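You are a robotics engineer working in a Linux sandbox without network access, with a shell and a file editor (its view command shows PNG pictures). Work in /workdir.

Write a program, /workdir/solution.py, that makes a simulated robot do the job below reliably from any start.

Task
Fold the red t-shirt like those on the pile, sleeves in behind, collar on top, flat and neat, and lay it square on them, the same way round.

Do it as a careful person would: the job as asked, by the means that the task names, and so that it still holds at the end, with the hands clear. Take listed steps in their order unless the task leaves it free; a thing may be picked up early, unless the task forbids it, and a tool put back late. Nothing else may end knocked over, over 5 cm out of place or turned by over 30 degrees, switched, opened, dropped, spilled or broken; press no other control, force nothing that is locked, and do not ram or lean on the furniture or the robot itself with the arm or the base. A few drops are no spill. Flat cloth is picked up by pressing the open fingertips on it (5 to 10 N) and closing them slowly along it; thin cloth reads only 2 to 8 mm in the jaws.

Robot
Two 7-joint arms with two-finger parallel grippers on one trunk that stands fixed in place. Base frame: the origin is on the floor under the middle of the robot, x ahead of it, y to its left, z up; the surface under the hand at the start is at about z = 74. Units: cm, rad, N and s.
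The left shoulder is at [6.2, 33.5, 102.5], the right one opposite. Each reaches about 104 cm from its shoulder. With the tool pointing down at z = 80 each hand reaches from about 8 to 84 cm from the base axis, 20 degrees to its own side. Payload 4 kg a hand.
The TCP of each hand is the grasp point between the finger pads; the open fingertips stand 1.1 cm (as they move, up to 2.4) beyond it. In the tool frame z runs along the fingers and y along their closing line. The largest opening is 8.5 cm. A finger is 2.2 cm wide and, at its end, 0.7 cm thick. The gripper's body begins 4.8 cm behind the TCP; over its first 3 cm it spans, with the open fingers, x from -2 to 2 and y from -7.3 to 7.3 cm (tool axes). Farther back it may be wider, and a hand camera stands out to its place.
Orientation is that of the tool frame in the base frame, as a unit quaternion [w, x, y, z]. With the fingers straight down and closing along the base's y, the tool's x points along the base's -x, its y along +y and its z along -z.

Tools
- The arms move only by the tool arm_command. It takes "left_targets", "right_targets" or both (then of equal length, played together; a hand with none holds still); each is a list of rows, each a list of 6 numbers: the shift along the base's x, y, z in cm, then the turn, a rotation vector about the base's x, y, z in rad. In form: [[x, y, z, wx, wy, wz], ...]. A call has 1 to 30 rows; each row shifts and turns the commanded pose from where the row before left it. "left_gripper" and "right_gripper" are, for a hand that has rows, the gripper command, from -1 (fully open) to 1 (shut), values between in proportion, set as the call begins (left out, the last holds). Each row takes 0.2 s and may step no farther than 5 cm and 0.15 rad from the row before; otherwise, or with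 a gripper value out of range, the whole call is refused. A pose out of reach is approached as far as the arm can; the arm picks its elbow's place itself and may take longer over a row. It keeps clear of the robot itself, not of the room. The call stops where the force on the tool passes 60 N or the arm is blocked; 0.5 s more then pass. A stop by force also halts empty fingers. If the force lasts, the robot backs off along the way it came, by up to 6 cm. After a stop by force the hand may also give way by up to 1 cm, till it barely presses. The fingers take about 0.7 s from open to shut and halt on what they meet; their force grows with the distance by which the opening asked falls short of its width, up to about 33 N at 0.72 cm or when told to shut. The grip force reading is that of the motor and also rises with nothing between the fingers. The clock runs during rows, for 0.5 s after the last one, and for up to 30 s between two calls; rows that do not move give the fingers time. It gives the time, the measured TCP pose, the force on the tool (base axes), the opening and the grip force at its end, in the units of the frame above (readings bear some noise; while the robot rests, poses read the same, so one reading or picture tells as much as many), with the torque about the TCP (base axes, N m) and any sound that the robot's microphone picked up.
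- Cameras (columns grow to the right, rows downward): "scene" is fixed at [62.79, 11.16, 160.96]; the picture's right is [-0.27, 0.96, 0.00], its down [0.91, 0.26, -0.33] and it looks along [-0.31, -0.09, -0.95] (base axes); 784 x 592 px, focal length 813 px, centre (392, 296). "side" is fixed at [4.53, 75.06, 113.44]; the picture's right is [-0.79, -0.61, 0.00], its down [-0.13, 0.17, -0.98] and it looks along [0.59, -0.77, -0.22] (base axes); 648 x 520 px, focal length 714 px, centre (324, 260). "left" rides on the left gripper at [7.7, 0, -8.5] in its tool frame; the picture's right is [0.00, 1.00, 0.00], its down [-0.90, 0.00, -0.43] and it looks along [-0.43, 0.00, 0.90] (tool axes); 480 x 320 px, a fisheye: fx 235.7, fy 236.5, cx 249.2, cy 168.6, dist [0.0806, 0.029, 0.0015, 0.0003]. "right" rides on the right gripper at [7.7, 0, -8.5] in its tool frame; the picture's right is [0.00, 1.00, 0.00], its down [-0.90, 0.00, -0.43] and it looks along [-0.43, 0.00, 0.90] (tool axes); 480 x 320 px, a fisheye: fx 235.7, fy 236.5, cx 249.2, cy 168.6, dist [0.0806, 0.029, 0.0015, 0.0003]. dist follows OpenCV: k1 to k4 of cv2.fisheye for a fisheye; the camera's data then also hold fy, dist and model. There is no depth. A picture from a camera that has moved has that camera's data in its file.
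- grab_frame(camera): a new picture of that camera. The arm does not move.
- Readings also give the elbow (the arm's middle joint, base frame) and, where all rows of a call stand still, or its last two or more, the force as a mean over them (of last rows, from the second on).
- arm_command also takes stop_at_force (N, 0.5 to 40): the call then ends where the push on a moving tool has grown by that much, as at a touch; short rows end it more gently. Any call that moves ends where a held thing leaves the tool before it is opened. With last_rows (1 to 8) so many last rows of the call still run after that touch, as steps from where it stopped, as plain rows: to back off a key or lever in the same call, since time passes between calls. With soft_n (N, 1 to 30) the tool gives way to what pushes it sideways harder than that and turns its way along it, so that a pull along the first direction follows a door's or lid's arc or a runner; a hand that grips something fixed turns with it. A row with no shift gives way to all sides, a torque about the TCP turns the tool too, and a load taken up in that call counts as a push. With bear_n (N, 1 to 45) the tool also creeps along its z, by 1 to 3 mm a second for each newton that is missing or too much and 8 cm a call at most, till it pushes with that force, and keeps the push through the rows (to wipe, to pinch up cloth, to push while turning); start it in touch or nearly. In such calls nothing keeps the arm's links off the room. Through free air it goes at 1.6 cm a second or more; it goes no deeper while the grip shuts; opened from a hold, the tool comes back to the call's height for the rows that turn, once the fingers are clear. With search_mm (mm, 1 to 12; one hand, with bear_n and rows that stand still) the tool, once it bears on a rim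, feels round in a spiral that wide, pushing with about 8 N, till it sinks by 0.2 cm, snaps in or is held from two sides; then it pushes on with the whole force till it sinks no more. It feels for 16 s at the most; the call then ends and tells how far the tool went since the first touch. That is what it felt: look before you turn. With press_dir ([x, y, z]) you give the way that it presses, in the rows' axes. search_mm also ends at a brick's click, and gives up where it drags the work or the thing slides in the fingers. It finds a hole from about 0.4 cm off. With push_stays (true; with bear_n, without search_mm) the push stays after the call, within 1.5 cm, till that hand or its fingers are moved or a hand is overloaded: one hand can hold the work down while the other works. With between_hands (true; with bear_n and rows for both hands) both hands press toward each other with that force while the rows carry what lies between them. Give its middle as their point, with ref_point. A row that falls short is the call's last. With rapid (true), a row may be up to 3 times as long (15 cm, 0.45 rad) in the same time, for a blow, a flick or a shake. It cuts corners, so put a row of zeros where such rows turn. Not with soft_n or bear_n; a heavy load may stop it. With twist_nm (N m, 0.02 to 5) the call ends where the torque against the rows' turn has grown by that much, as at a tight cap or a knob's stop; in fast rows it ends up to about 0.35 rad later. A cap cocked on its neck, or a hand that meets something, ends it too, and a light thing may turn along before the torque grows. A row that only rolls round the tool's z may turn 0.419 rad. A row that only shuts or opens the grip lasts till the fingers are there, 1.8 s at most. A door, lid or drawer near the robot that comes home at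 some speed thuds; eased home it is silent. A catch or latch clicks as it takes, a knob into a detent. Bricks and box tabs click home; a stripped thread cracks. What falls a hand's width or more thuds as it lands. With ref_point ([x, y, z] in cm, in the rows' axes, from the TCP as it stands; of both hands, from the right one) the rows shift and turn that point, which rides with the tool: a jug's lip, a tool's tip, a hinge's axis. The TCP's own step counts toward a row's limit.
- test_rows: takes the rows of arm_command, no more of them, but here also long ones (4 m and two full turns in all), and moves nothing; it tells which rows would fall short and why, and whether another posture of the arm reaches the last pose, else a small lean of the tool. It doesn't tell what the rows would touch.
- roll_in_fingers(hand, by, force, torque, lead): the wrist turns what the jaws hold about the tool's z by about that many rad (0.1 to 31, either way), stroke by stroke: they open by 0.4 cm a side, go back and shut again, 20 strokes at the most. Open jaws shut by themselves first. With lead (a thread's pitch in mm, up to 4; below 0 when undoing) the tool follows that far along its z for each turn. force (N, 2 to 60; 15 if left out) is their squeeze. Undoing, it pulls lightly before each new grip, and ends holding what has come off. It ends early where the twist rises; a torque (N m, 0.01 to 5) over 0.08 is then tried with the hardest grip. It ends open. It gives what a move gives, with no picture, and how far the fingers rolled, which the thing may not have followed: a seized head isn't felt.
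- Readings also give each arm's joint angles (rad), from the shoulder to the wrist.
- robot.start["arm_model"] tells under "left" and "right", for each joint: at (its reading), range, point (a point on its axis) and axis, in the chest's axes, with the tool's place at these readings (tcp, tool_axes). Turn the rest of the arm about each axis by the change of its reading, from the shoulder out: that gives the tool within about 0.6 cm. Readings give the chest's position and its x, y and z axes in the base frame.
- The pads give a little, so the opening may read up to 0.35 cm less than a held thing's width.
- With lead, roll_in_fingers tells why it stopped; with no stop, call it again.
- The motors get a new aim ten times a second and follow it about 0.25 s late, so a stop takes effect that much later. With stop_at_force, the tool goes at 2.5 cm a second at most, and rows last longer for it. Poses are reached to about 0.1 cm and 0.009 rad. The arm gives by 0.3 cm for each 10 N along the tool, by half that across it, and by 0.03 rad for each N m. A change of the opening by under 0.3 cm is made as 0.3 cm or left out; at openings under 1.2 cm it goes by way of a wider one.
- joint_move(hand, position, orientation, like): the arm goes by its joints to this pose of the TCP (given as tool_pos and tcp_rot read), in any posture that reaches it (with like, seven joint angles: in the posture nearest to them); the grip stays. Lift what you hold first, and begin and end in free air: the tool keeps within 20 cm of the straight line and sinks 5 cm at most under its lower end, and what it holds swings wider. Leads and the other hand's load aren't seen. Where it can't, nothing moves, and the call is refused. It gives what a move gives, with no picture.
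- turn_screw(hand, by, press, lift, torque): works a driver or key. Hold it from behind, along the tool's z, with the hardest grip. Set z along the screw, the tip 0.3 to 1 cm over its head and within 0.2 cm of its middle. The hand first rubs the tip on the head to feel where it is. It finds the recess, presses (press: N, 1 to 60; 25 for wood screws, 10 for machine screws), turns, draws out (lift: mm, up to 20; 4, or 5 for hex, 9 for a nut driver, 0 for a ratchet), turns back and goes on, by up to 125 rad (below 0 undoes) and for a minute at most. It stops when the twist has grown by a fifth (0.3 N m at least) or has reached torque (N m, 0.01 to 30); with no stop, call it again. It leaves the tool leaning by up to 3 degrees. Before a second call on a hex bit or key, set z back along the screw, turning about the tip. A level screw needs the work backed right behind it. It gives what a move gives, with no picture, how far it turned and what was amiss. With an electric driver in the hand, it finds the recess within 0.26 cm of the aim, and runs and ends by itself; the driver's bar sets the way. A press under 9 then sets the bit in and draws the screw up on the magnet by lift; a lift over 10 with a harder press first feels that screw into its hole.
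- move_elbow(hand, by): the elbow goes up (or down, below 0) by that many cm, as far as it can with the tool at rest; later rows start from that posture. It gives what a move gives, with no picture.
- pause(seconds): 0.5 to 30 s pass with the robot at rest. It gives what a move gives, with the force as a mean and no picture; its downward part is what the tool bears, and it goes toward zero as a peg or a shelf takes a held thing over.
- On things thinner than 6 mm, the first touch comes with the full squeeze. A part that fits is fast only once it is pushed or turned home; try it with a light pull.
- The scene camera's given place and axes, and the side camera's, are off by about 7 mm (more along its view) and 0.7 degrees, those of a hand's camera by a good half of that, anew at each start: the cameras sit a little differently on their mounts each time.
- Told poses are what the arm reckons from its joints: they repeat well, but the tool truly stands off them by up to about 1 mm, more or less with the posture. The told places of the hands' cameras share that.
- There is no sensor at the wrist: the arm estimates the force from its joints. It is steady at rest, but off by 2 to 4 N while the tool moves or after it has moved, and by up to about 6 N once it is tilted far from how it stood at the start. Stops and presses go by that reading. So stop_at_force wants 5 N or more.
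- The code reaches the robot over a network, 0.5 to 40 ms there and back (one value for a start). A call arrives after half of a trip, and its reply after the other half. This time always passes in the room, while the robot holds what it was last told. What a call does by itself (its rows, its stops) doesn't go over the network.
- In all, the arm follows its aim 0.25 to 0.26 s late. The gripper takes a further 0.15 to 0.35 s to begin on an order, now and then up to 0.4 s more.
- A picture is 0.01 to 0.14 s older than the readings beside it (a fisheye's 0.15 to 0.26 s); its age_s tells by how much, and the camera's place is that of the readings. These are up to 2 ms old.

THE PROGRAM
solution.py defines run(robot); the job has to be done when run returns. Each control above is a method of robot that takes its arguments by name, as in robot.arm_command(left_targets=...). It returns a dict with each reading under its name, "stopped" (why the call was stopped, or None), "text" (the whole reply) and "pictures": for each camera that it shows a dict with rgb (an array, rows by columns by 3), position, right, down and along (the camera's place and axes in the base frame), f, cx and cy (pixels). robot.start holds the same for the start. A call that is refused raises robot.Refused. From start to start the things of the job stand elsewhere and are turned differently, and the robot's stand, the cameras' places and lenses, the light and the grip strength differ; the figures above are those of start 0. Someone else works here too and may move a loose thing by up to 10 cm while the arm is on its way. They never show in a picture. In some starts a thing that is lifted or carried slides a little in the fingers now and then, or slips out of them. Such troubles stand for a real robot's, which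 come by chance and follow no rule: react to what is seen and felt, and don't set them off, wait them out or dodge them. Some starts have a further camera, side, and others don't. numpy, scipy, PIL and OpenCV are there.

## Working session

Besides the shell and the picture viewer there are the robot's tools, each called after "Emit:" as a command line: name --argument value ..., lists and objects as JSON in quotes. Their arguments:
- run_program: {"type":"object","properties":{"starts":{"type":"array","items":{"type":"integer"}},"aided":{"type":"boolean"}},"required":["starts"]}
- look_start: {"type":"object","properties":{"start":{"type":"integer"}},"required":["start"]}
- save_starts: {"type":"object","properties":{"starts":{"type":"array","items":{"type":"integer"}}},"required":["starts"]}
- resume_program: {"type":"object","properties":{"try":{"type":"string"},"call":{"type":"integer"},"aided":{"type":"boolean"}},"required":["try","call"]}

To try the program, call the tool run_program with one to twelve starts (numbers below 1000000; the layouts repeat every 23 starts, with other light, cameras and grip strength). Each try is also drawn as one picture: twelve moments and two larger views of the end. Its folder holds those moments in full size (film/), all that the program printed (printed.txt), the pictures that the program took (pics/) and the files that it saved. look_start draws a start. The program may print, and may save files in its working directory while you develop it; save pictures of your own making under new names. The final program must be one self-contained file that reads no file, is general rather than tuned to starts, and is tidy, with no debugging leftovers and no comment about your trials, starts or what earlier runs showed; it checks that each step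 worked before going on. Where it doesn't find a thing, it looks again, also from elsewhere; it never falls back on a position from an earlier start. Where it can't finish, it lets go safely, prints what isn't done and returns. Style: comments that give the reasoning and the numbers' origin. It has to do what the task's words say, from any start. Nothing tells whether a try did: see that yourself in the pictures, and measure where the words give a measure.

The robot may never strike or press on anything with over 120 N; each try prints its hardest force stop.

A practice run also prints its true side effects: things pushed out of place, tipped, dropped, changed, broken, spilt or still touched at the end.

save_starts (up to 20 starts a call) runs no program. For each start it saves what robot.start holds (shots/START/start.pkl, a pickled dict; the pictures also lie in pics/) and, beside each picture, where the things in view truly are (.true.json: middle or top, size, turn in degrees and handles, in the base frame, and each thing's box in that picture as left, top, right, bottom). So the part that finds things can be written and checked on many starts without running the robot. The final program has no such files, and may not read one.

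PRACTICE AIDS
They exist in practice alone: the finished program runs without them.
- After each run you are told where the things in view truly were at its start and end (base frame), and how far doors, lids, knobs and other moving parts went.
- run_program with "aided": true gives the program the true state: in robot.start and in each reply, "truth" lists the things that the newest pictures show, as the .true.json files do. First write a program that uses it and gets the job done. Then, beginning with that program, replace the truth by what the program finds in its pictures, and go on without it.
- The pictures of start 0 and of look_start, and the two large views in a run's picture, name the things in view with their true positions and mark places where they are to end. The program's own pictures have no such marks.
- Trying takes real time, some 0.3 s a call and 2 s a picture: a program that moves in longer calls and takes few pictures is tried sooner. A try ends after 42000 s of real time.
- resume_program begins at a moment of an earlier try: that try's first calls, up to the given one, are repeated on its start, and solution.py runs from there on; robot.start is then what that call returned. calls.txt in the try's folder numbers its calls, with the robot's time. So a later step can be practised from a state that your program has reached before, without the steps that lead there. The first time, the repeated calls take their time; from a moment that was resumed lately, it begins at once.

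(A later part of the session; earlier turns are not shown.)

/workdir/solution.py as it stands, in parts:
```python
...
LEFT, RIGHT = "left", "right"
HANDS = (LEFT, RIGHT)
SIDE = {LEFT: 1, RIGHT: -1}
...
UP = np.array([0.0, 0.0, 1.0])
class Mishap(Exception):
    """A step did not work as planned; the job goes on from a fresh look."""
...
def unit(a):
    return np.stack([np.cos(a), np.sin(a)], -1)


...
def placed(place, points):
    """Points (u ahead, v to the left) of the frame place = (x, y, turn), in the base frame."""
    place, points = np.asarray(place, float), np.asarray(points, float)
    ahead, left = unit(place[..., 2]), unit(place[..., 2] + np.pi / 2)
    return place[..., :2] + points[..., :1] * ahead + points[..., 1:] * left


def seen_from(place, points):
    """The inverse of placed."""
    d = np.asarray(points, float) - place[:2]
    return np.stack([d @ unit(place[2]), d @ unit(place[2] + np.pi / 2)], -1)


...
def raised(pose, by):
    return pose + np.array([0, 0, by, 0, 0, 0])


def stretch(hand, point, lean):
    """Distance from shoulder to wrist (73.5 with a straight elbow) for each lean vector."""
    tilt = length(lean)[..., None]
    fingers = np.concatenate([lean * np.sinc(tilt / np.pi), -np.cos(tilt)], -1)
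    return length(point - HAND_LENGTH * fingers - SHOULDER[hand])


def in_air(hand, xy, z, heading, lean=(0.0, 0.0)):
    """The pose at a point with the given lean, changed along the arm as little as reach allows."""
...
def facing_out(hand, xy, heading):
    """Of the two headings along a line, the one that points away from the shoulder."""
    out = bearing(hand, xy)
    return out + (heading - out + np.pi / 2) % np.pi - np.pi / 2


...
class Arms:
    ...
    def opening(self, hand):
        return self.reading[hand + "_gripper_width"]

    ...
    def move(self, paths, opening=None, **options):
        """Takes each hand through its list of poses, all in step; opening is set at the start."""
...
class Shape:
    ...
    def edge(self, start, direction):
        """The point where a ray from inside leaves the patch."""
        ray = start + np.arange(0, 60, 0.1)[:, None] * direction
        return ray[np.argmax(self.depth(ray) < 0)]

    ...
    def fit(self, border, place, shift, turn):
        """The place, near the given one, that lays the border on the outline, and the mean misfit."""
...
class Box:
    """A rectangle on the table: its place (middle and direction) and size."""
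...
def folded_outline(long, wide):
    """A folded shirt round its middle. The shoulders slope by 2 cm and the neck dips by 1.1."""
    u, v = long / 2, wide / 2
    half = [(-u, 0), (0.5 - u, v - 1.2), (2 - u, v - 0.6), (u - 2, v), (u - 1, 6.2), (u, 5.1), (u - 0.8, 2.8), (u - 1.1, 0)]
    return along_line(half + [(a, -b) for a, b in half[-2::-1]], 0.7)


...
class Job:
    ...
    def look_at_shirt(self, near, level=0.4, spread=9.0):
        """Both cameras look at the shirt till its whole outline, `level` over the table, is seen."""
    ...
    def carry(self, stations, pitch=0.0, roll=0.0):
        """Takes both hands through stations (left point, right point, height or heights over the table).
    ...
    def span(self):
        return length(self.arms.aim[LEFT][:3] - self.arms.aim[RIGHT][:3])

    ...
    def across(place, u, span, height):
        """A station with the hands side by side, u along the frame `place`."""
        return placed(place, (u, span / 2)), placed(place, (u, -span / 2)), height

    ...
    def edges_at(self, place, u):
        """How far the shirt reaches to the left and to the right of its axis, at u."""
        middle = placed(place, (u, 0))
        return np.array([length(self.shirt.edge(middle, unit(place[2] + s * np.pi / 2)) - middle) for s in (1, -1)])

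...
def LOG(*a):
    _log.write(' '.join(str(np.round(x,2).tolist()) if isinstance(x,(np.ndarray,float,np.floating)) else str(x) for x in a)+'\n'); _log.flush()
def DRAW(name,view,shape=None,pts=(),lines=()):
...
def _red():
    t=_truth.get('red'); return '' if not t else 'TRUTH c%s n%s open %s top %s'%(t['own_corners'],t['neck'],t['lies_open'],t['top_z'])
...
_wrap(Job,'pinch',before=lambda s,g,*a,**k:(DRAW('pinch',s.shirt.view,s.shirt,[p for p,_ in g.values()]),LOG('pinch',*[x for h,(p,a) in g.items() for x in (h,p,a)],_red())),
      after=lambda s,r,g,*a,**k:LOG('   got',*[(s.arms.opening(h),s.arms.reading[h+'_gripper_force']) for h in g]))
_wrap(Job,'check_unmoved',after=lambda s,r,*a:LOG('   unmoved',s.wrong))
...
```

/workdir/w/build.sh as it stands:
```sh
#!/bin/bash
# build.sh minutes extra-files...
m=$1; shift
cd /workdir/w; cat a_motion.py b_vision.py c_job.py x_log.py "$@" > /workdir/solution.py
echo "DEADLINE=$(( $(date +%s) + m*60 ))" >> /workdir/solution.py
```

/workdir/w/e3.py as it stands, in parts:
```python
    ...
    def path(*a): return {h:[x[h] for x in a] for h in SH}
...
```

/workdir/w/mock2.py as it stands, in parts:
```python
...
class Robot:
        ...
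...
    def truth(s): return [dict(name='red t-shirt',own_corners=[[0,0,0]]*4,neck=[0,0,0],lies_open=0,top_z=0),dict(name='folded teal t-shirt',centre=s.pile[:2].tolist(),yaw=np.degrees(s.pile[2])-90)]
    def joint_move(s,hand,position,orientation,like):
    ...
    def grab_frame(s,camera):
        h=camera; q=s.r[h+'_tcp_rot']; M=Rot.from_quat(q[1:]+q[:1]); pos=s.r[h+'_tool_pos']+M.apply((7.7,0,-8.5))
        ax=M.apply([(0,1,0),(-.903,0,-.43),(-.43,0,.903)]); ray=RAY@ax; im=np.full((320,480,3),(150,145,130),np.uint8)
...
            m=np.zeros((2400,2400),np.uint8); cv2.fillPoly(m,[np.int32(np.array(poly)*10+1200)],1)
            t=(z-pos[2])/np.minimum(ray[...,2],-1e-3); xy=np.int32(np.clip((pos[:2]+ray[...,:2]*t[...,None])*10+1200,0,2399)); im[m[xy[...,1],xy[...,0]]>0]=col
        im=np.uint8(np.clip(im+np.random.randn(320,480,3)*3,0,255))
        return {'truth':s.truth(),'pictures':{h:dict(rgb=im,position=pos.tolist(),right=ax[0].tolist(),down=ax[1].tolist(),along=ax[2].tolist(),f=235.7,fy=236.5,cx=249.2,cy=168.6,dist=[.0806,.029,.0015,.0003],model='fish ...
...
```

```bash
cd /workdir; cat > w/x_res.py <<'E'

# ======== resume harness
import os
TRY=int(os.path.basename(os.getcwd())[:3]) if os.path.basename(os.getcwd())[:3].isdigit() else -1
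STATE={16:(73.97,77.73,[-0.58,0.09,-0.46,0.2,0.18,0.22],[0.08,0.08,0.33,-0.18,0.29,-0.23],[54.7,-57.39,0.5]),
10:(74.01,77.74,[-0.19,-0.04,0.67,0.13,0.03,0.29],[-0.13,0.32,-0.88,-0.13,0.25,-0.45],[52.83,-47.6,0.6]),
8:(73.98,77.63,[-0.14,0.01,1.01,0.06,-0.44,0.11],[-0.17,-0.08,-0.76,0.29,-0.43,0.14],[46.81,-29.53,-0.11]),
7:(74.02,77.78,[0.5,-0.15,0.17,-0.03,0.27,-0.1],[0.02,-0.12,-0.66,0.05,-0.54,0.15],[61.3,-37.29,0.38]),
21:(73.99,77.67,[0.33,-0.21,0.78,0.03,-0.02,0.73],[-0.05,0.23,-0.65,-0.03,-0.3,0.46],[44.78,-38.8,0.13])}
def restored(robot,k):
    j=Job(robot); j.table_z,j.pile_top,ml,mr,p=STATE[k]
    j.arms.mount={h:np.array(m)/[1,1,1,57,57,57] for h,m in zip(HANDS,(ml,mr))}
    j.pile=Box(np.array(p),21.8,18.0); j.table=Box(np.array([62.5,0,0.]),71,136); LOG('cwd',os.getcwd(),TRY)
    return j
def PICS(j,name,cams=('scene','side','left','right')):
    ims=[]
    for cam in cams:
        if cam in HANDS or cam=='scene' or HAS_SIDE:
            im=np.ascontiguousarray(j.arms.robot.grab_frame(camera=cam)['pictures'][cam]['rgb'][...,2::-1]); _n[0]+=1; cv2.imwrite('d%02d_%s_%s.jpg'%(_n[0],name,cam),im)
    LOG('   =',name,_red())
HAS_SIDE=True
E
cat > w/x_e1.py <<'E'

def stand(j,hand,xy,heading,opening,inward,roll,pitch=0.0,level=0.0):
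    """fingers down at xy; roll toward `inward` (closing line), pitch about the closing line at least `pitch`"""
    short=np.interp(opening,[0,2,4,6,8.5],[0,0.05,0.23,0.55,1.3])
    z=j.table_z+level+(opening/2+0.35)*np.sin(roll)-short
    ahead=unit(heading)
    for d in np.arange(0,1.0,0.02):
        for tilt in (pitch+d,pitch-d):
            point=np.r_[xy+0.5*np.clip(4*tilt,-1,1)*ahead,z+1.1*abs(np.sin(tilt))]; lean=tilt*ahead+roll*unit(inward)
            if max(stretch(hand,point+dz*UP,lean) for dz in (0,3))<71: return np.r_[point,heading,lean]
    raise Mishap('reach')
def grab(j,poses,opening,shift=None,hover=8,name=None):
    a=j.arms
    a.move({h:[in_air(h,p[:2],p[2]+hover,p[3],p[4:])] for h,p in poses.items()},opening=opening)
    a.move({h:[raised(p,2.5),raised(p,0.6),p] for h,p in poses.items()})
    if name: PICS(j,name+'_open',('side','left'))
    if shift is None: a.move({h:[p] for h,p in poses.items()},opening=0)
    else: a.move({h:[p+np.r_[shift[h],0,0,0]*k for k in (0.4,0.8,1)] for h,p in poses.items()},opening=0)
    LOG('   got',*[(a.opening(h),a.reading[h+'_gripper_force']) for h in poses])
def half(j,place,arc=13,wipe=True):
    ahead=unit(place[2]); hem=seen_from(place,j.shirt.edge(place[:2],ahead))[0]
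    poses={}
    for h in HANDS:
        v=SIDE[h]*(j.edges_at(place,-16)[h==RIGHT]-1.6)
        e=j.shirt.edge(placed(place,(-10,v)),-ahead)+0.6*ahead; heading=facing_out(h,e,place[2]+np.pi/2)
        pitch=-0.2*SIDE[h]*np.sign(np.sin(heading-place[2]))
        poses[h]=stand(j,h,e,heading,3.2,place[2],0.1,pitch)
    DRAW('so',j.shirt.view,j.shirt,[p[:2] for p in poses.values()])
    grab(j,poses,3.2)
    held=np.r_[np.mean([p[:2] for p in poses.values()],0),place[2]]; span=j.span()
    travel=hem-2.5-seen_from(place,held[:2])[0]
    j.carry([j.across(held,travel*(1-np.cos(a))/2,span,1.2+1.2*a/np.pi+arc*np.sin(a)) for a in np.linspace(0,np.pi,7)[1:]],roll=0.2)
    PICS(j,'so_down',('side','left'))
    aims=j.arms.aim
    j.arms.move({h:[aims[h]] for h in HANDS},opening=3.0)
    j.arms.move({h:[in_air(h,aims[h][:2]+f*ahead,aims[h][2]+up,aims[h][3],aims[h][4:]) for f,up in ((2,0),(4.5,0.5),(5,4),(3,11))] for h in HANDS})
    place=np.r_[placed(place,(hem-10,0)),place[2]]
    return packet(j,place)
def packet(j,place):
    shirt=j.look_at_shirt(place[:2],level=1.5,spread=5); own=seen_from(place,shirt.outline); size=np.ptp(own,axis=0)
    place=place.copy(); place[:2]=placed(place,(own.min(0)+own.max(0))/2)
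    place,misfit=shirt.fit(folded_outline(*size),place,2,0.15)
    LOG('packet',place,size,'misfit',misfit,[j.edges_at(place,u).round(1).tolist() for u in (7,0,-7)]); PICS(j,'packet',('scene','side'))
    return place
def try_lift(j,place,opening,out,roll,press,shift,below=4.0):
    LOG('## lift',opening,out,roll,press,shift)
    u=seen_from(place,j.shirt.outline)[:,0].max()-below; edges=j.edges_at(place,u-1); poses,shifts={},{}
    for h,e in zip(HANDS,edges):
        inward=place[2]-SIDE[h]*np.pi/2
        poses[h]=stand(j,h,placed(place,(u,SIDE[h]*(e+out-opening/2*np.cos(roll)))),place[2],opening,inward,roll,level=-press)
        shifts[h]=np.r_[shift*unit(inward),-0.5*opening/2*np.sin(roll)]
    DRAW('lift',j.shirt.view,j.shirt,[p[:2] for p in poses.values()])
    grab(j,poses,opening,shifts,name='lift')
    aims=dict(j.arms.aim)
    j.arms.move({h:[in_air(h,aims[h][:2]-b*unit(place[2]),aims[h][2]+up,aims[h][3],aims[h][4:]) for b,up in ((0,2),(1,6),(2.5,9))] for h in HANDS})
    PICS(j,'lifted'); t=_truth['red']; return aims,[c[2]>79 for c in t['own_corners'][:2]]
def put_back(j,place,aims,shift,opening,z=1.8):
    out={h:SIDE[h]*unit(place[2]+np.pi/2) for h in HANDS}
    j.arms.move({h:[in_air(h,aims[h][:2]+shift*0.3*out[h],j.table_z+z,aims[h][3],aims[h][4:])] for h in HANDS})
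    aims=j.arms.aim
    j.arms.move({h:[aims[h]] for h in HANDS},opening=3.0)
    j.arms.move({h:[in_air(h,aims[h][:2]+f*out[h],aims[h][2]+up,aims[h][3],aims[h][4:]) for f,up in ((2,0),(4.5,0.5),(5,4),(4,11))] for h in HANDS})
    return packet(j,place)
def main(robot):
    j=restored(robot,16); place=np.array([51.19,-0.37,-0.81]); j.look_at_shirt(place[:2],level=0.7)
    place=half(j,place)
    for v in [(5,0.7,0.25,0.2,0),(4.5,0.7,0.3,0.3,1.6),(7,0.7,0.2,0.3,0)]:
        aims,ok=try_lift(j,place,*v); LOG('OK',ok); print(v,ok)
        place=put_back(j,place,aims,v[4],v[0])
E
w/build.sh 90 x_res.py x_e1.py; python3 -c "import ast;ast.parse(open('solution.py').read())"; cat w/mock2.py | head -100
```

```text
"""stand-in robot with a drawn scene, for catching coding, reach and clearance errors"""
import pickle,json,sys,os,numpy as np,cv2,runpy
from scipy.spatial.transform import Rotation as Rot
SH={'left':np.array([6.2,33.4,102.5]),'right':np.array([6.2,-33.4,102.5])}
U=lambda a:np.array([np.cos(a),np.sin(a)])
def pl(p,pts): pts=np.array(pts,float); return p[:2]+pts[:,:1]*U(p[2])+pts[:,1:]*U(p[2]+np.pi/2)
def sym(h): return h+[(a,-b) for a,b in h[::-1]]
FLAT=sym([(-21.5,0),(-21.5,15.3),(3.5,15.3),(2.5,19.5),(9.8,23),(17.3,13),(20.3,6.4),(21.5,5.3),(19.9,0)])
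PILE=sym([(-11,0),(-11,8.9),(8.8,8.9),(9.8,6.2),(11,5.1),(9.4,0)])
cc,rr=np.meshgrid(np.arange(480.),np.arange(320.)); a=(cc-249.2)/235.7; b=(rr-168.6)/236.5; td=np.hypot(a,b)+1e-9
T=np.linspace(0,1.4,500); th=np.interp(td,T*(1+.0806*T**2+.029*T**4+.0015*T**6+.0003*T**8),T)
RAY=np.dstack([np.sin(th)*a/td,np.sin(th)*b/td,np.cos(th)])
def segd(a,b,c,d):
    t=np.linspace(0,1,12)[:,None]; return np.linalg.norm((a+(b-a)*t)[:,None]-(c+(d-c)*t)[None],axis=-1).min()
class Robot:
    class Refused(Exception): pass
    def __init__(s,n):
        s.start=pickle.load(open(f'/workdir/shots/{n}/start.pkl','rb')); s.r=dict(s.start); s.r['text']='time'; s.g={'left':8.5,'right':8.5}
        f=f'/workdir/w/scenes/{n}.pkl'
        if os.path.exists(f): d=pickle.load(open(f,'rb')); s.hull,s.pile,s.red=d['hull'],d['pile'],d['heap']
        else: s.hull=np.array([(27,-73),(97,-73),(97,63),(27,63)]); s.pile=np.array([47.5,-30.7,-.03]); s.red=pl(np.array([51,-1,0.]),[(10,-10),(3,12),(-11,3),(-6,-8)])
        s.stage=0; s.worst={}; s.shut={}; s.awake=0; s.last=-9; s.start['truth']=s.truth(); s.start['pictures']={}; s.pose=None; s.high=np.zeros(2)
    def truth(s): return [dict(name='red t-shirt',own_corners=[[0,0,0]]*4,neck=[0,0,0],lies_open=0,top_z=0),dict(name='folded teal t-shirt',centre=s.pile[:2].tolist(),yaw=np.degrees(s.pile[2])-90)]
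    def joint_move(s,hand,position,orientation,like):
        s.r=dict(s.r); s.r[hand+'_tool_pos']=position; s.r[hand+'_tcp_rot']=orientation; s.r[hand+'_joint angles']=like; return s.r
    def note(s,k,v):
        if v>s.worst.get(k,(-1e9,))[0]: s.worst[k]=(round(float(v),2),s.stage,s.r['time'])
    def limbs(s,h,p,M):
        z=M.as_matrix()[:,2]; w=p-30.95*z; d=w-SH[h]; L=np.linalg.norm(d); s.note('stretch',L); s.note('-near',-L)
        a=np.arccos(np.clip((L*L+31.45**2-42.1**2)/(2*L*31.45),-1,1)); u=d/L; v=np.array([0,0,1.])-u*u[2]; v/=np.linalg.norm(v)
        fore=u*np.cos(a)-v*np.sin(a); s.note('j6',np.arccos(fore@z))
        ax=np.cross(fore,z); x0=np.cross(z,ax); x=M.as_matrix()[:,0]
        if s.r['time']>8 and np.linalg.norm(ax)>.3: s.note('j7',abs(np.arctan2(np.cross(x0,x)@z,x0@x)))
        for q in ((7.7+2,0,-8.5),(0,6.5,-5.5),(0,-6.5,-5.5)):
            q=p+M.apply(q); s.note('-low',74-q[2])
        c=p+M.apply((8,0,-9)); hull=np.float32(s.hull)
        for q in (c,p):
            if q[0]>60 or q[1]>45: s.note('outside',-cv2.pointPolygonTest(hull,(float(q[0]),float(q[1])),True))
        return [(p-4*z,w),(w,w-31.45*fore),(p-9*z,c-M.apply((3,0,0)))]
    def arm_command(s,**a):
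        r=dict(s.r); r['stopped']=None; P={}; hs=[h for h in SH if h+'_targets' in a]; n=len(a[hs[0]+'_targets']); json.dumps(a)
        for h in SH: q=r[h+'_tcp_rot']; P[h]=[np.array(r[h+'_tool_pos'],float),Rot.from_quat(q[1:]+q[:1])]
        opened=[]
        for h in hs:
            assert len(a[h+'_targets'])==n<=30
            if h+'_gripper' in a:
                assert -1<=a[h+'_gripper']<=1; w=(1-a[h+'_gripper'])*4.25
                if w==0 and P[h][0][2]<82: s.shut[h]=P[h][0][:2]+2.4*P[h][1].apply((0,0,1))[:2]
                elif w>0 and h in s.shut: opened.append(h)
                r[h+'_gripper_width']=w if w>0 else .3
        if len(opened)==2: s.released({h:P[h][0][:2]+2.4*P[h][1].apply((0,0,1))[:2] for h in SH})
        for h in opened: del s.shut[h]
        for i in range(n):
            for h in hs:
                w=a[h+'_targets'][i]; k=3 if a.get('rapid') else 1; assert np.linalg.norm(w[:3])<=5*k and np.linalg.norm(w[3:])<=.15*k
                P[h]=[P[h][0]+w[:3],Rot.from_rotvec(w[3:])*P[h][1]]
                if 'stop_at_force' in a:
                    top=78.2 if np.linalg.norm(P[h][0][:2]-s.pile[:2])<9 else 74
                    if P[h][0][2]<top+2.4: P[h][0][2]=top+2.4; r['stopped']='touch'
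                elif n==1 and abs(w[2]+.4)<1e-3: P[h][0][2]+=.4
            if len(s.shut)==2 and P['left'][0][2]>100: s.high=(P['left'][0][:2]+P['right'][0][:2])/2
            A,B=(s.limbs(h,*P[h]) for h in SH); s.note('-gap',-min(segd(*x,*y) for x in A for y in B))
            if r['stopped']: break
        for h in SH:
            q=P[h][1].as_quat().tolist(); r[h+'_tool_pos']=P[h][0].tolist(); r[h+'_tcp_rot']=q[3:]+q[:3]; r[h+'_elbow']=s.limbs(h,*P[h])[1][1].tolist()
        if len(s.shut)==1 and s.stage==0:
            h=next(iter(s.shut)); p=P[h][0][:2]; d=p-np.array(s.r[h+'_tool_pos'][:2])
            if 84<P[h][0][2]<88 and 4<np.linalg.norm(d)<12: s.red=pl(np.r_[p,np.arctan2(d[1],d[0])],[(0,0),(-30,7),(-42,2),(-30,-7)])
        for h in SH: r[h+'_force']=[0,0,33*max(0,(78.2 if np.linalg.norm(P[h][0][:2]-s.pile[:2])<9 else 74)+2.4-P[h][0][2])]
        dt=.5+.2*n; r['time']=round(r['time']+dt,1)
        if s.shut: s.last=r['time']; s.awake+=dt
        s.r=r; return r
    def released(s,P):
        m=(P['left']+P['right'])/2; d=P['left']-P['right']; t=np.arctan2(d[1],d[0])-np.pi/2; s.stage+=1; s.awake+=2.5
        way=np.sign((m-s.high)@U(t))
        if s.stage==1: s.red=pl(np.r_[m,t],[(4,22),(0,17),(1,-20),(-1,-23),(-22,-8),(-22,-12),(-32,-11),(-25,13)])
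        if s.stage==2: s.red=pl(np.r_[m,t],np.array(sym([(2,0),(2,22),(-4,16),(-27,15),(-27,0)]))*(way,1))
        if s.stage==3: s.under=way<0; s.pose=np.r_[m-19.8*way*U(t),t]; s.local=np.array(FLAT)*(-way,1); s.red=pl(s.pose,s.local)
        if s.stage in (4,5):
            v0,v1=((x-s.pose[:2])@U(s.pose[2]+np.pi/2) for x in (np.mean(list(s.shut.values()),0),m))
            s.local[:,1]=np.minimum(s.local[:,1],9) if v0>0 else np.maximum(s.local[:,1],-9); s.red=pl(s.pose,s.local)
        if s.stage==6:
            if s.under: s.stage=7; s.red=pl(np.r_[m+10*U(t),t],PILE); return
            way=np.sign((m-np.mean(list(s.shut.values()),0))@U(t)); s.red=pl(np.r_[m-6.5*way*U(t),t],np.array(PILE)*(way,1))
        if s.stage==7: s.red=pl(np.r_[m-6.2*U(t),t],PILE)
    def grab_frame(s,camera):
        h=camera; q=s.r[h+'_tcp_rot']; M=Rot.from_quat(q[1:]+q[:1]); pos=s.r[h+'_tool_pos']+M.apply((7.7,0,-8.5))
        ax=M.apply([(0,1,0),(-.903,0,-.43),(-.43,0,.903)]); ray=RAY@ax; im=np.full((320,480,3),(150,145,130),np.uint8)
        for poly,z,col in ((s.hull,74,(200,160,110)),(pl(s.pile,PILE),77.2,(60,140,130)),(s.red,79 if s.stage>=7 else 74.4,(170,65,60))):
            m=np.zeros((2400,2400),np.uint8); cv2.fillPoly(m,[np.int32(np.array(poly)*10+1200)],1)
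            t=(z-pos[2])/np.minimum(ray[...,2],-1e-3); xy=np.int32(np.clip((pos[:2]+ray[...,:2]*t[...,None])*10+1200,0,2399)); im[m[xy[...,1],xy[...,0]]>0]=col
        im=np.uint8(np.clip(im+np.random.randn(320,480,3)*3,0,255))
        return {'truth':s.truth(),'pictures':{h:dict(rgb=im,position=pos.tolist(),right=ax[0].tolist(),down=ax[1].tolist(),along=ax[2].tolist(),f=235.7,fy=236.5,cx=249.2,cy=168.6,dist=[.0806,.029,.0015,.0003],model='fisheye')}}
if __name__=='__main__':
    for n in sys.argv[1:]:
        d=f'/tmp/mock/{n}'; os.system(f'rm -rf {d}; mkdir -p {d}'); os.chdir(d)
        r=Robot(int(n)); runpy.run_path('/workdir/solution.py')['run'](r); print(n,'st',r.stage,'aw',round(r.awake),*[f'{k}={v[0]}@{v[1]}' for k,v in r.worst.items()],*[l[6:].strip().replace(' ','') for l in open('log.txt') if l.startswith('place')],flush=True)
```

```bash
cd /workdir; cat > w/mock3.py <<'E'
import sys,os,runpy,numpy as np
sys.path.insert(0,'/workdir/w'); import mock2 as M
n,stage=int(sys.argv[1]),int(sys.argv[2]); pose=np.array([float(x) for x in sys.argv[3:6]])
os.system('rm -rf /tmp/mock/r; mkdir -p /tmp/mock/r'); os.chdir('/tmp/mock/r')
r=M.Robot(n); r.stage=stage; r.under=False; r.pose=pose; r.local=np.array(M.FLAT)*(-1,1)
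if stage==5: r.local[:,1]=r.local[:,1].clip(-9,9)
r.red=M.pl(pose,r.local if stage<6 else M.PILE)
g=r.grab_frame
r.grab_frame=lambda camera: (lambda o:{'truth':o['truth'],'pictures':{camera:o['pictures']['left']}})(g('left')) if camera in('scene','side') else g(camera)
runpy.run_path('/workdir/solution.py')['run'](r); print(r.worst)
E
python3 w/mock3.py 16 5 51.19 -0.37 -0.81; grep -v "^  t=" /tmp/mock/r/log.txt | cut -c1-200 | tail -20
```

```text
             ~~~~~~^^^^^^^^^^^^^^^
  File "/workdir/solution.py", line 37, in placed
    place, points = np.asarray(place, float), np.asarray(points, float)
                                              ~~~~~~~~~~^^^^^^^^^^^^^^^
ValueError: setting an array element with a sequence. The requested array has an inhomogeneous shape after 1 dimensions. The detected shape was (2,) + inhomogeneous part.

{'stretch': (63.76, 5, 0.0), '-near': (-46.37, 5, 0.0), 'j6': (1.56, 5, 4.7), '-low': (-33.86, 5, 0.0), '-gap': (-27.67, 5, 0.0)}
cwd /tmp/mock/r -1
shirt area 766.12 TRUTH c[[0, 0, 0], [0, 0, 0], [0, 0, 0], [0, 0, 0]] n[0, 0, 0] open 0 top 0
Traceback (most recent call last):
  File "/workdir/solution.py", line 1132, in run
    spy=_Spy(robot); main(spy)
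                     ~~~~^^^^^
  File "/workdir/solution.py", line 1223, in main
    place=half(j,place)
  File "/workdir/solution.py", line 1182, in half
    e=j.shirt.edge(placed(place,(-10,v)),-ahead)+0.6*ahead; heading=facing_out(h,e,place[2]+np.pi/2)
                   ~~~~~~^^^^^^^^^^^^^^^
  File "/workdir/solution.py", line 37, in placed
    place, points = np.asarray(place, float), np.asarray(points, float)
                                              ~~~~~~~~~~^^^^^^^^^^^^^^^
ValueError: setting an array element with a sequence. The requested array has an inhomogeneous shape after 1 dimensions. The detected shape was (2,) + inhomogeneous part.

END real 0
```

```bash
cd /workdir; sed -i 's/\[h==RIGHT\]/[int(h==RIGHT)]/' w/x_e1.py; w/build.sh 100 x_res.py x_e1.py; python3 w/mock3.py 16 5 51.19 -0.37 -0.81; grep -v "^  t=" /tmp/mock/r/log.txt | cut -c1-200 | tail -20
```

```text
(5, 0.7, 0.25, 0.2, 0) [False, False]
(4.5, 0.7, 0.3, 0.3, 1.6) [False, False]
(7, 0.7, 0.2, 0.3, 0) [False, False]
{'stretch': (70.85, 8, 45.9), '-near': (-41.29, 5, 9.4), 'j6': (1.56, 5, 4.7), '-low': (-5.32, 7, 34.9), '-gap': (-13.49, 6, 13.4), 'j7': (1.18, 5, 10.1), 'outside': (-15.07, 8, 38.7)}
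shirt area 393.4 TRUTH c[[0, 0, 0], [0, 0, 0], [0, 0, 0], [0, 0, 0]] n[0, 0, 0] open 0 top 0
packet [60.67, -9.89, -0.83] [23.11, 19.17] misfit 0.32 [[9.5, 9.4], [9.3, 9.5], [9.2, 9.6]]
   = packet TRUTH c[[0, 0, 0], [0, 0, 0], [0, 0, 0], [0, 0, 0]] n[0, 0, 0] open 0 top 0
## lift 4.5 0.7 0.3 0.3 1.6
   = lift_open TRUTH c[[0, 0, 0], [0, 0, 0], [0, 0, 0], [0, 0, 0]] n[0, 0, 0] open 0 top 0
   got (0.3, 0.1) (0.3, 0.0)
   = lifted TRUTH c[[0, 0, 0], [0, 0, 0], [0, 0, 0], [0, 0, 0]] n[0, 0, 0] open 0 top 0
OK [False, False]
shirt area 393.48 TRUTH c[[0, 0, 0], [0, 0, 0], [0, 0, 0], [0, 0, 0]] n[0, 0, 0] open 0 top 0
packet [60.78, -10.02, -0.82] [21.92, 19.17] misfit 0.19 [[9.4, 9.5], [9.3, 9.4], [9.3, 9.6]]
   = packet TRUTH c[[0, 0, 0], [0, 0, 0], [0, 0, 0], [0, 0, 0]] n[0, 0, 0] open 0 top 0
## lift 7 0.7 0.2 0.3 0
   = lift_open TRUTH c[[0, 0, 0], [0, 0, 0], [0, 0, 0], [0, 0, 0]] n[0, 0, 0] open 0 top 0
   got (0.3, 0.1) (0.3, 0.0)
   = lifted TRUTH c[[0, 0, 0], [0, 0, 0], [0, 0, 0], [0, 0, 0]] n[0, 0, 0] open 0 top 0
OK [False, False]
shirt area 393.0 TRUTH c[[0, 0, 0], [0, 0, 0], [0, 0, 0], [0, 0, 0]] n[0, 0, 0] open 0 top 0
packet [60.82, -10.0, -0.82] [21.99, 19.06] misfit 0.2 [[9.5, 9.5], [9.4, 9.5], [9.3, 9.6]]
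   = packet TRUTH c[[0, 0, 0], [0, 0, 0], [0, 0, 0], [0, 0, 0]] n[0, 0, 0] open 0 top 0
END real 4
```

Emit:
resume_program --try "012_start16" --call 118 --aided true

```text
start 16: the program ran to its end; ended at 248 s after 85 calls; force stops 0; side effects: none; picture: runs/013_start16/film.png
truly, at the start (base frame, cm): red t-shirt middle [48.8, -16.9, 76.6], its own corners (two of the hem, then the upper outer ends) [[50.7, -17.4, 74.1], [46.6, -12.1, 74.1], [44.0, -8.7, 74.5], [56.3, -23.4, 74.1]], the middle of its top edge [47.4, -5.5, 74.1], 24% lying open; folded teal t-shirt middle [54.8, -57.4, 77.1], turned -62.0 degrees; folded grey t-shirt middle [55.4, -57.0, 75.0], turned -64.0 degrees
truly, at the end (base frame, cm): red t-shirt middle [53.8, -14.2, 76.0], its own corners (two of the hem, then the upper outer ends) [[56.2, -22.4, 75.3], [51.2, -25.8, 75.5], [47.5, -17.8, 74.8], [54.3, -15.5, 76.7]], the middle of its top edge [57.5, -23.1, 75.8], 24% lying open
(5, 0.7, 0.25, 0.2, 0) [False, True]
(4.5, 0.7, 0.3, 0.3, 1.6) [False, True]
(7, 0.7, 0.2, 0.3, 0) [False, True]
```

```bash
cd /workdir; ls runs/013_start16; cut -c1-250 runs/013_start16/log.txt | sed 's/ J\[[^]]*\]//g'
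```

```text
calls.txt
d01_shirt.png
d02_so.png
d03_so_down_side.jpg
d04_so_down_left.jpg
d05_shirt.png
d06_packet_scene.jpg
d07_packet_side.jpg
d08_lift.png
d09_lift_open_side.jpg
d10_lift_open_left.jpg
d11_lifted_scene.jpg
d12_lifted_side.jpg
d13_lifted_left.jpg
d14_lifted_right.jpg
d15_shirt.png
d16_packet_scene.jpg
d17_packet_side.jpg
d18_lift.png
d19_lift_open_side.jpg
d20_lift_open_left.jpg
d21_lifted_scene.jpg
d22_lifted_side.jpg
d23_lifted_left.jpg
d24_lifted_right.jpg
d25_shirt.png
d26_packet_scene.jpg
d27_packet_side.jpg
d28_lift.png
d29_lift_open_side.jpg
d30_lift_open_left.jpg
d31_lifted_scene.jpg
d32_lifted_side.jpg
d33_lifted_left.jpg
d34_lifted_right.jpg
d35_shirt.png
d36_packet_scene.jpg
d37_packet_side.jpg
film
film.png
log.txt
pics
printed.txt
solution.py
cwd /workdir/runs/013_start16 13
  t=175.3 dt=1.3 rows=4 real=4  L [42.35,14.48,114.09] F[-0.2,-0.3,-0.9] w=3.72 g=0.1 R [42.23,-15.13,114.03] F[1.5,2.0,0.7] w=3.72 g=0.0
  t=176.6 dt=1.3 rows=4 real=4  L [43.29,14.25,114.33] F[-0.5,1.0,-1.8] w=3.72 g=0.0 R [43.28,-14.9,114.23] F[-0.7,-1.2,-1.4] w=3.72 g=0.1
shirt area 708.44 TRUTH c[[69.1, -12.2, 76.1], [59.0, -20.6, 75.4], [40.3, 4.4, 75.3], [41.8, 4.5, 74.8]] n[36.9, 14.3, 74.2] open 0.5 top 77.6
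  t=180.0 dt=3.4 rows=9 real=12  L [42.52,18.85,84.73] F[-0.5,1.0,-1.6] w=3.21 g=0.2 R [32.25,9.52,84.63] F[-0.8,0.7,-0.2] w=3.21 g=0.0
  t=181.3 dt=1.3 rows=4 real=21  L [42.44,18.82,76.73] F[0.7,0.7,1.5] w=3.21 g=0.6 R [32.26,9.56,76.69] F[1.3,0.7,2.6] w=3.24 g=0.1
  t=186.8 dt=5.5 rows=1 real=158  L [42.54,18.75,77.0] F[0.2,-0.1,3.8] w=0.15 g=42.1 R [32.38,9.51,76.85] F[1.1,-0.8,6.0] w=0.24 g=11.7
   got (0.15, 42.1) (0.24, 11.7)
  t=191.1 dt=4.3 rows=15 real=132  L [68.81,-8.99,79.04] F[-1.6,-0.7,0.7] w=0.12 g=41.4 R [59.37,-18.87,78.96] F[0.6,0.3,-0.5] w=0.21 g=11.0
   = so_down TRUTH c[[66.5, -13.0, 75.5], [59.1, -19.9, 75.6], [48.7, -17.0, 74.3], [57.0, -10.9, 75.9]] n[63.7, -13.5, 76.9] open 0.27 top 78.2
  t=193.0 dt=1.9 rows=1 real=88  L [68.81,-8.98,79.18] F[-1.3,-0.9,0.3] w=3.03 g=0.1 R [59.3,-18.79,78.99] F[0.8,-0.6,-0.5] w=3.0 g=0.0
  t=195.3 dt=2.3 rows=5 real=44  L [70.59,-10.99,90.06] F[-0.9,-0.2,-0.1] w=3.03 g=0.0 R [61.42,-21.09,89.88] F[-0.4,0.4,-0.5] w=3.0 g=0.1
  t=197.6 dt=2.3 rows=9 real=9  L [47.94,7.99,114.18] F[-0.7,0.6,-1.1] w=3.03 g=0.1 R [49.35,-21.7,114.06] F[0.7,2.1,0.3] w=3.0 g=0.1
  t=199.5 dt=1.9 rows=3 real=6  L [48.47,7.81,114.34] F[-1.3,1.1,-0.1] w=3.03 g=0.0 R [49.93,-21.58,114.28] F[0.2,0.8,-0.7] w=3.0 g=0.2
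shirt area 384.64 TRUTH c[[66.6, -13.1, 75.4], [59.4, -20.1, 75.7], [48.6, -17.0, 74.3], [57.0, -10.9, 76.0]] n[65.4, -15.8, 75.5] open 0.27 top 78.1
packet [57.41, -9.8, -0.82] [20.48, 23.06] misfit 0.7 [[10.6, 6.0], [11.0, 10.3], [11.0, 8.5]]
   = packet TRUTH c[[66.6, -13.1, 75.4], [59.4, -20.1, 75.7], [48.6, -17.0, 74.3], [57.0, -10.9, 76.0]] n[65.4, -15.8, 75.5] open 0.27 top 78.1
## lift 5 0.7 0.25 0.2 0
  t=202.1 dt=2.6 rows=8 real=8  L [68.31,-7.83,84.62] F[-2.0,0.0,-1.2] w=5.04 g=0.0 R [57.68,-17.87,84.44] F[-1.5,1.4,-0.8] w=5.01 g=0.1
  t=203.4 dt=1.3 rows=4 real=28  L [68.46,-7.92,76.9] F[-2.4,-0.2,2.2] w=5.04 g=0.1 R [57.77,-17.82,76.77] F[-2.1,-0.7,7.5] w=5.04 g=1.9
   = lift_open TRUTH c[[66.6, -13.1, 75.5], [59.5, -20.1, 75.7], [48.6, -17.0, 74.3], [57.0, -10.9, 75.8]] n[65.5, -15.7, 75.2] open 0.27 top 78.2
  t=205.4 dt=2.0 rows=3 real=95  L [68.24,-8.36,76.96] F[-5.7,-4.3,5.8] w=0.36 g=42.0 R [58.34,-17.47,76.96] F[4.1,4.6,9.5] w=0.75 g=38.3
   got (0.36, 42.0) (0.75, 38.3)
  t=206.5 dt=1.1 rows=3 real=48  L [66.28,-6.45,85.16] F[-5.3,-2.5,-2.0] w=0.36 g=41.7 R [56.31,-15.8,85.2] F[5.2,4.2,-2.4] w=0.72 g=35.8
   = lifted TRUTH c[[63.3, -16.3, 76.0], [57.9, -17.8, 84.4], [52.3, -17.1, 76.9], [56.5, -10.5, 79.5]] n[63.3, -13.6, 82.6] open 0.22 top 86.3
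OK [False, True]
  t=207.5 dt=1.0 rows=2 real=38  L [67.95,-8.22,78.0] F[-5.9,-2.2,0.0] w=0.36 g=41.6 R [58.05,-17.56,78.26] F[4.2,3.8,0.2] w=0.72 g=35.8
  t=209.5 dt=2.0 rows=1 real=76  L [67.67,-8.33,77.85] F[-2.2,-0.3,-0.8] w=3.03 g=0.1 R [58.14,-17.45,78.33] F[0.4,0.6,0.2] w=3.03 g=0.1
  t=211.2 dt=1.7 rows=5 real=33  L [71.04,-5.03,89.15] F[-0.4,-0.1,-0.8] w=3.03 g=0.0 R [54.78,-20.6,89.13] F[-1.1,-0.1,-0.3] w=3.03 g=0.1
  t=213.6 dt=2.4 rows=9 real=6  L [47.2,6.69,114.15] F[-0.2,1.2,-0.2] w=3.03 g=0.0 R [47.58,-22.76,114.2] F[0.4,1.4,-1.5] w=3.03 g=0.0
  t=214.8 dt=1.2 rows=3 real=3  L [47.81,6.51,114.31] F[-0.9,0.7,-0.3] w=3.03 g=0.0 R [48.22,-22.69,114.29] F[-0.6,1.0,-0.8] w=3.03 g=0.2
shirt area 361.48 TRUTH c[[63.3, -17.1, 75.4], [57.5, -22.1, 74.7], [51.8, -16.0, 74.6], [56.7, -12.3, 75.7]] n[63.8, -17.7, 75.9] open 0.26 top 78.9
packet [57.96, -10.24, -0.92] [20.86, 20.24] misfit 0.35 [[8.7, 8.5], [9.8, 9.9], [9.5, 9.4]]
   = packet TRUTH c[[63.3, -17.1, 75.4], [57.5, -22.1, 74.7], [51.8, -16.0, 74.6], [56.7, -12.3, 75.7]] n[63.8, -17.7, 75.9] open 0.26 top 78.9
## lift 4.5 0.7 0.3 0.3 1.6
  t=218.2 dt=3.4 rows=9 real=9  L [68.15,-10.12,84.83] F[-1.9,-0.1,-0.9] w=4.56 g=0.1 R [55.64,-19.94,84.47] F[-0.1,0.4,-0.7] w=4.53 g=0.0
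  t=219.5 dt=1.3 rows=4 real=17  L [68.31,-10.16,77.04] F[-1.8,0.9,2.2] w=4.56 g=0.0 R [55.55,-19.99,76.85] F[-1.9,0.3,9.7] w=4.59 g=1.8
   = lift_open TRUTH c[[63.3, -17.1, 75.3], [57.3, -22.2, 74.8], [51.8, -16.0, 74.6], [56.7, -12.3, 75.6]] n[63.7, -17.7, 76.0] open 0.26 top 78.7
  t=221.1 dt=1.6 rows=3 real=61  L [66.91,-11.23,76.8] F[-0.4,0.7,3.8] w=0.45 g=41.6 R [57.12,-18.98,76.86] F[-2.5,-0.5,12.7] w=0.63 g=42.0
   got (0.45, 41.6) (0.63, 42.0)
  t=223.0 dt=1.9 rows=3 real=76  L [65.5,-9.2,85.44] F[-1.8,0.5,-0.6] w=0.45 g=41.9 R [55.4,-16.99,85.09] F[1.2,1.2,-1.4] w=0.6 g=41.9
   = lifted TRUTH c[[61.0, -18.1, 75.4], [56.4, -19.1, 83.7], [53.2, -17.7, 77.1], [56.3, -11.6, 79.6]] n[61.7, -15.3, 80.6] open 0.2 top 86.6
OK [False, True]
  t=224.0 dt=1.0 rows=2 real=50  L [67.36,-10.94,78.14] F[-1.8,-0.6,-1.0] w=0.45 g=41.6 R [56.57,-19.16,78.16] F[1.1,1.7,0.3] w=0.6 g=41.8
  t=225.1 dt=1.1 rows=1 real=44  L [67.33,-10.85,78.05] F[-0.1,0.6,-1.2] w=3.03 g=0.2 R [56.5,-19.26,78.05] F[-0.5,1.5,-0.4] w=3.0 g=0.0
  t=227.3 dt=2.2 rows=5 real=44  L [70.34,-8.3,88.91] F[-0.8,0.4,0.0] w=3.03 g=0.0 R [53.38,-21.59,89.08] F[-1.2,0.6,-0.2] w=3.0 g=0.0
  t=230.4 dt=3.1 rows=9 real=10  L [47.23,6.64,114.13] F[-1.6,0.4,-1.0] w=3.03 g=0.0 R [48.2,-23.02,114.12] F[0.7,1.0,-0.8] w=3.0 g=0.0
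  t=231.6 dt=1.2 rows=3 real=5  L [47.75,6.46,114.4] F[-0.3,0.3,-1.8] w=3.03 g=0.1 R [48.74,-22.94,114.26] F[0.4,0.4,-1.4] w=3.0 g=0.0
shirt area 355.64 TRUTH c[[61.1, -19.1, 75.5], [55.4, -23.3, 74.4], [50.5, -17.2, 74.8], [56.3, -13.4, 76.4]] n[62.0, -19.8, 75.7] open 0.26 top 79.3
packet [57.08, -12.05, -0.98] [20.26, 19.96] misfit 0.33 [[8.3, 8.7], [9.9, 10.0], [9.5, 9.3]]
   = packet TRUTH c[[61.1, -19.1, 75.5], [55.4, -23.3, 74.4], [50.5, -17.2, 74.8], [56.3, -13.4, 76.4]] n[62.0, -19.8, 75.7] open 0.26 top 79.3
## lift 7 0.7 0.2 0.3 0
  t=234.6 dt=3.0 rows=9 real=11  L [65.7,-13.46,84.17] F[-0.7,-0.3,-0.4] w=7.05 g=0.1 R [55.19,-20.72,83.91] F[-0.8,-0.1,-1.2] w=6.99 g=0.1
  t=235.9 dt=1.3 rows=4 real=23  L [65.82,-13.61,76.49] F[0.0,1.3,3.5] w=7.08 g=0.7 R [55.19,-20.76,76.28] F[-1.2,-0.8,9.3] w=7.08 g=3.3
   = lift_open TRUTH c[[61.1, -19.1, 75.2], [55.3, -23.3, 74.6], [50.5, -17.2, 74.8], [56.3, -13.5, 76.2]] n[61.9, -19.7, 75.7] open 0.26 top 79.3
  t=238.8 dt=2.9 rows=3 real=117  L [65.89,-13.81,76.68] F[-1.9,0.8,6.9] w=0.45 g=41.4 R [55.82,-20.49,76.69] F[3.4,2.1,15.8] w=0.99 g=36.0
   got (0.45, 41.4) (0.99, 36.0)
  t=239.9 dt=1.1 rows=3 real=43  L [64.18,-11.66,84.67] F[-2.1,-1.8,-1.0] w=0.45 g=41.8 R [53.82,-18.71,84.52] F[2.2,0.9,-2.4] w=0.96 g=33.8
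   = lifted TRUTH c[[57.6, -20.2, 77.9], [54.3, -20.7, 82.6], [50.1, -18.9, 75.7], [54.4, -12.9, 80.0]] n[58.5, -18.8, 81.0] open 0.2 top 87.1
OK [False, True]
  t=241.0 dt=1.1 rows=2 real=37  L [65.63,-13.58,78.19] F[-3.1,-1.0,-1.2] w=0.45 g=41.6 R [55.25,-20.71,78.13] F[3.0,3.3,-0.8] w=0.96 g=33.3
  t=242.1 dt=1.1 rows=1 real=33  L [65.71,-13.48,78.13] F[-0.6,0.3,-1.8] w=3.03 g=0.1 R [55.18,-20.79,78.09] F[0.9,2.0,-1.6] w=2.97 g=0.1
  t=243.6 dt=1.5 rows=5 real=34  L [68.79,-11.15,88.95] F[-1.1,-0.5,-0.1] w=3.03 g=0.0 R [51.86,-23.03,89.08] F[0.5,-0.3,-1.9] w=2.97 g=0.1
  t=246.1 dt=2.5 rows=10 real=12  L [46.32,5.36,114.09] F[-1.2,-0.3,-0.5] w=3.03 g=0.1 R [47.18,-24.67,114.2] F[0.7,1.1,-0.2] w=2.97 g=0.1
  t=248.0 dt=1.9 rows=3 real=6  L [46.85,5.18,114.33] F[-0.7,0.7,-1.4] w=3.03 g=0.0 R [47.77,-24.6,114.3] F[-1.3,1.2,-1.7] w=2.97 g=0.0
shirt area 341.04 TRUTH c[[56.2, -22.4, 75.3], [51.2, -25.8, 75.5], [47.5, -17.8, 74.8], [54.3, -15.5, 76.7]] n[57.5, -23.1, 75.8] open 0.24 top 80.6
packet [54.67, -14.66, -1.17] [20.62, 20.42] misfit 0.56 [[8.3, 7.4], [9.9, 9.9], [9.4, 9.6]]
   = packet TRUTH c[[56.2, -22.4, 75.3], [51.2, -25.8, 75.5], [47.5, -17.8, 74.8], [54.3, -15.5, 76.7]] n[57.5, -23.1, 75.8] open 0.24 top 80.6
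END real 4277
```

```bash
cd /workdir; python3 - <<'E'
import cv2,numpy as np
d='runs/013_start16/'
def crop(n,box,size=(490,400)):
    im=cv2.imread(d+n); 
    if box: im=im[box[1]:box[3],box[0]:box[2]]
    im=cv2.resize(im,size,interpolation=cv2.INTER_CUBIC); cv2.putText(im,n,(3,14),0,0.5,(0,255,255),1); return im
S=(380,300,648,520); C=(40,50,380,330); T=(105,120,301,280)
rows=[[('d02_so.png',(50,80,344,320)),('d03_so_down_side.jpg',S),('d04_so_down_left.jpg',None),('d05_shirt.png',T)],
[('d06_packet_scene.jpg',C),('d07_packet_side.jpg',S),('d08_lift.png',T),('d09_lift_open_side.jpg',S)],
[('d12_lifted_side.jpg',S),('d13_lifted_left.jpg',None),('d14_lifted_right.jpg',None),('d16_packet_scene.jpg',C)],
[('d17_packet_side.jpg',S),('d22_lifted_side.jpg',S),('d26_packet_scene.jpg',C),('d32_lifted_side.jpg',S)]]
cv2.imwrite('w/s.png',np.vstack([np.hstack([crop(*x) for x in r]) for r in rows]))
E
```

```text
(no output)
```

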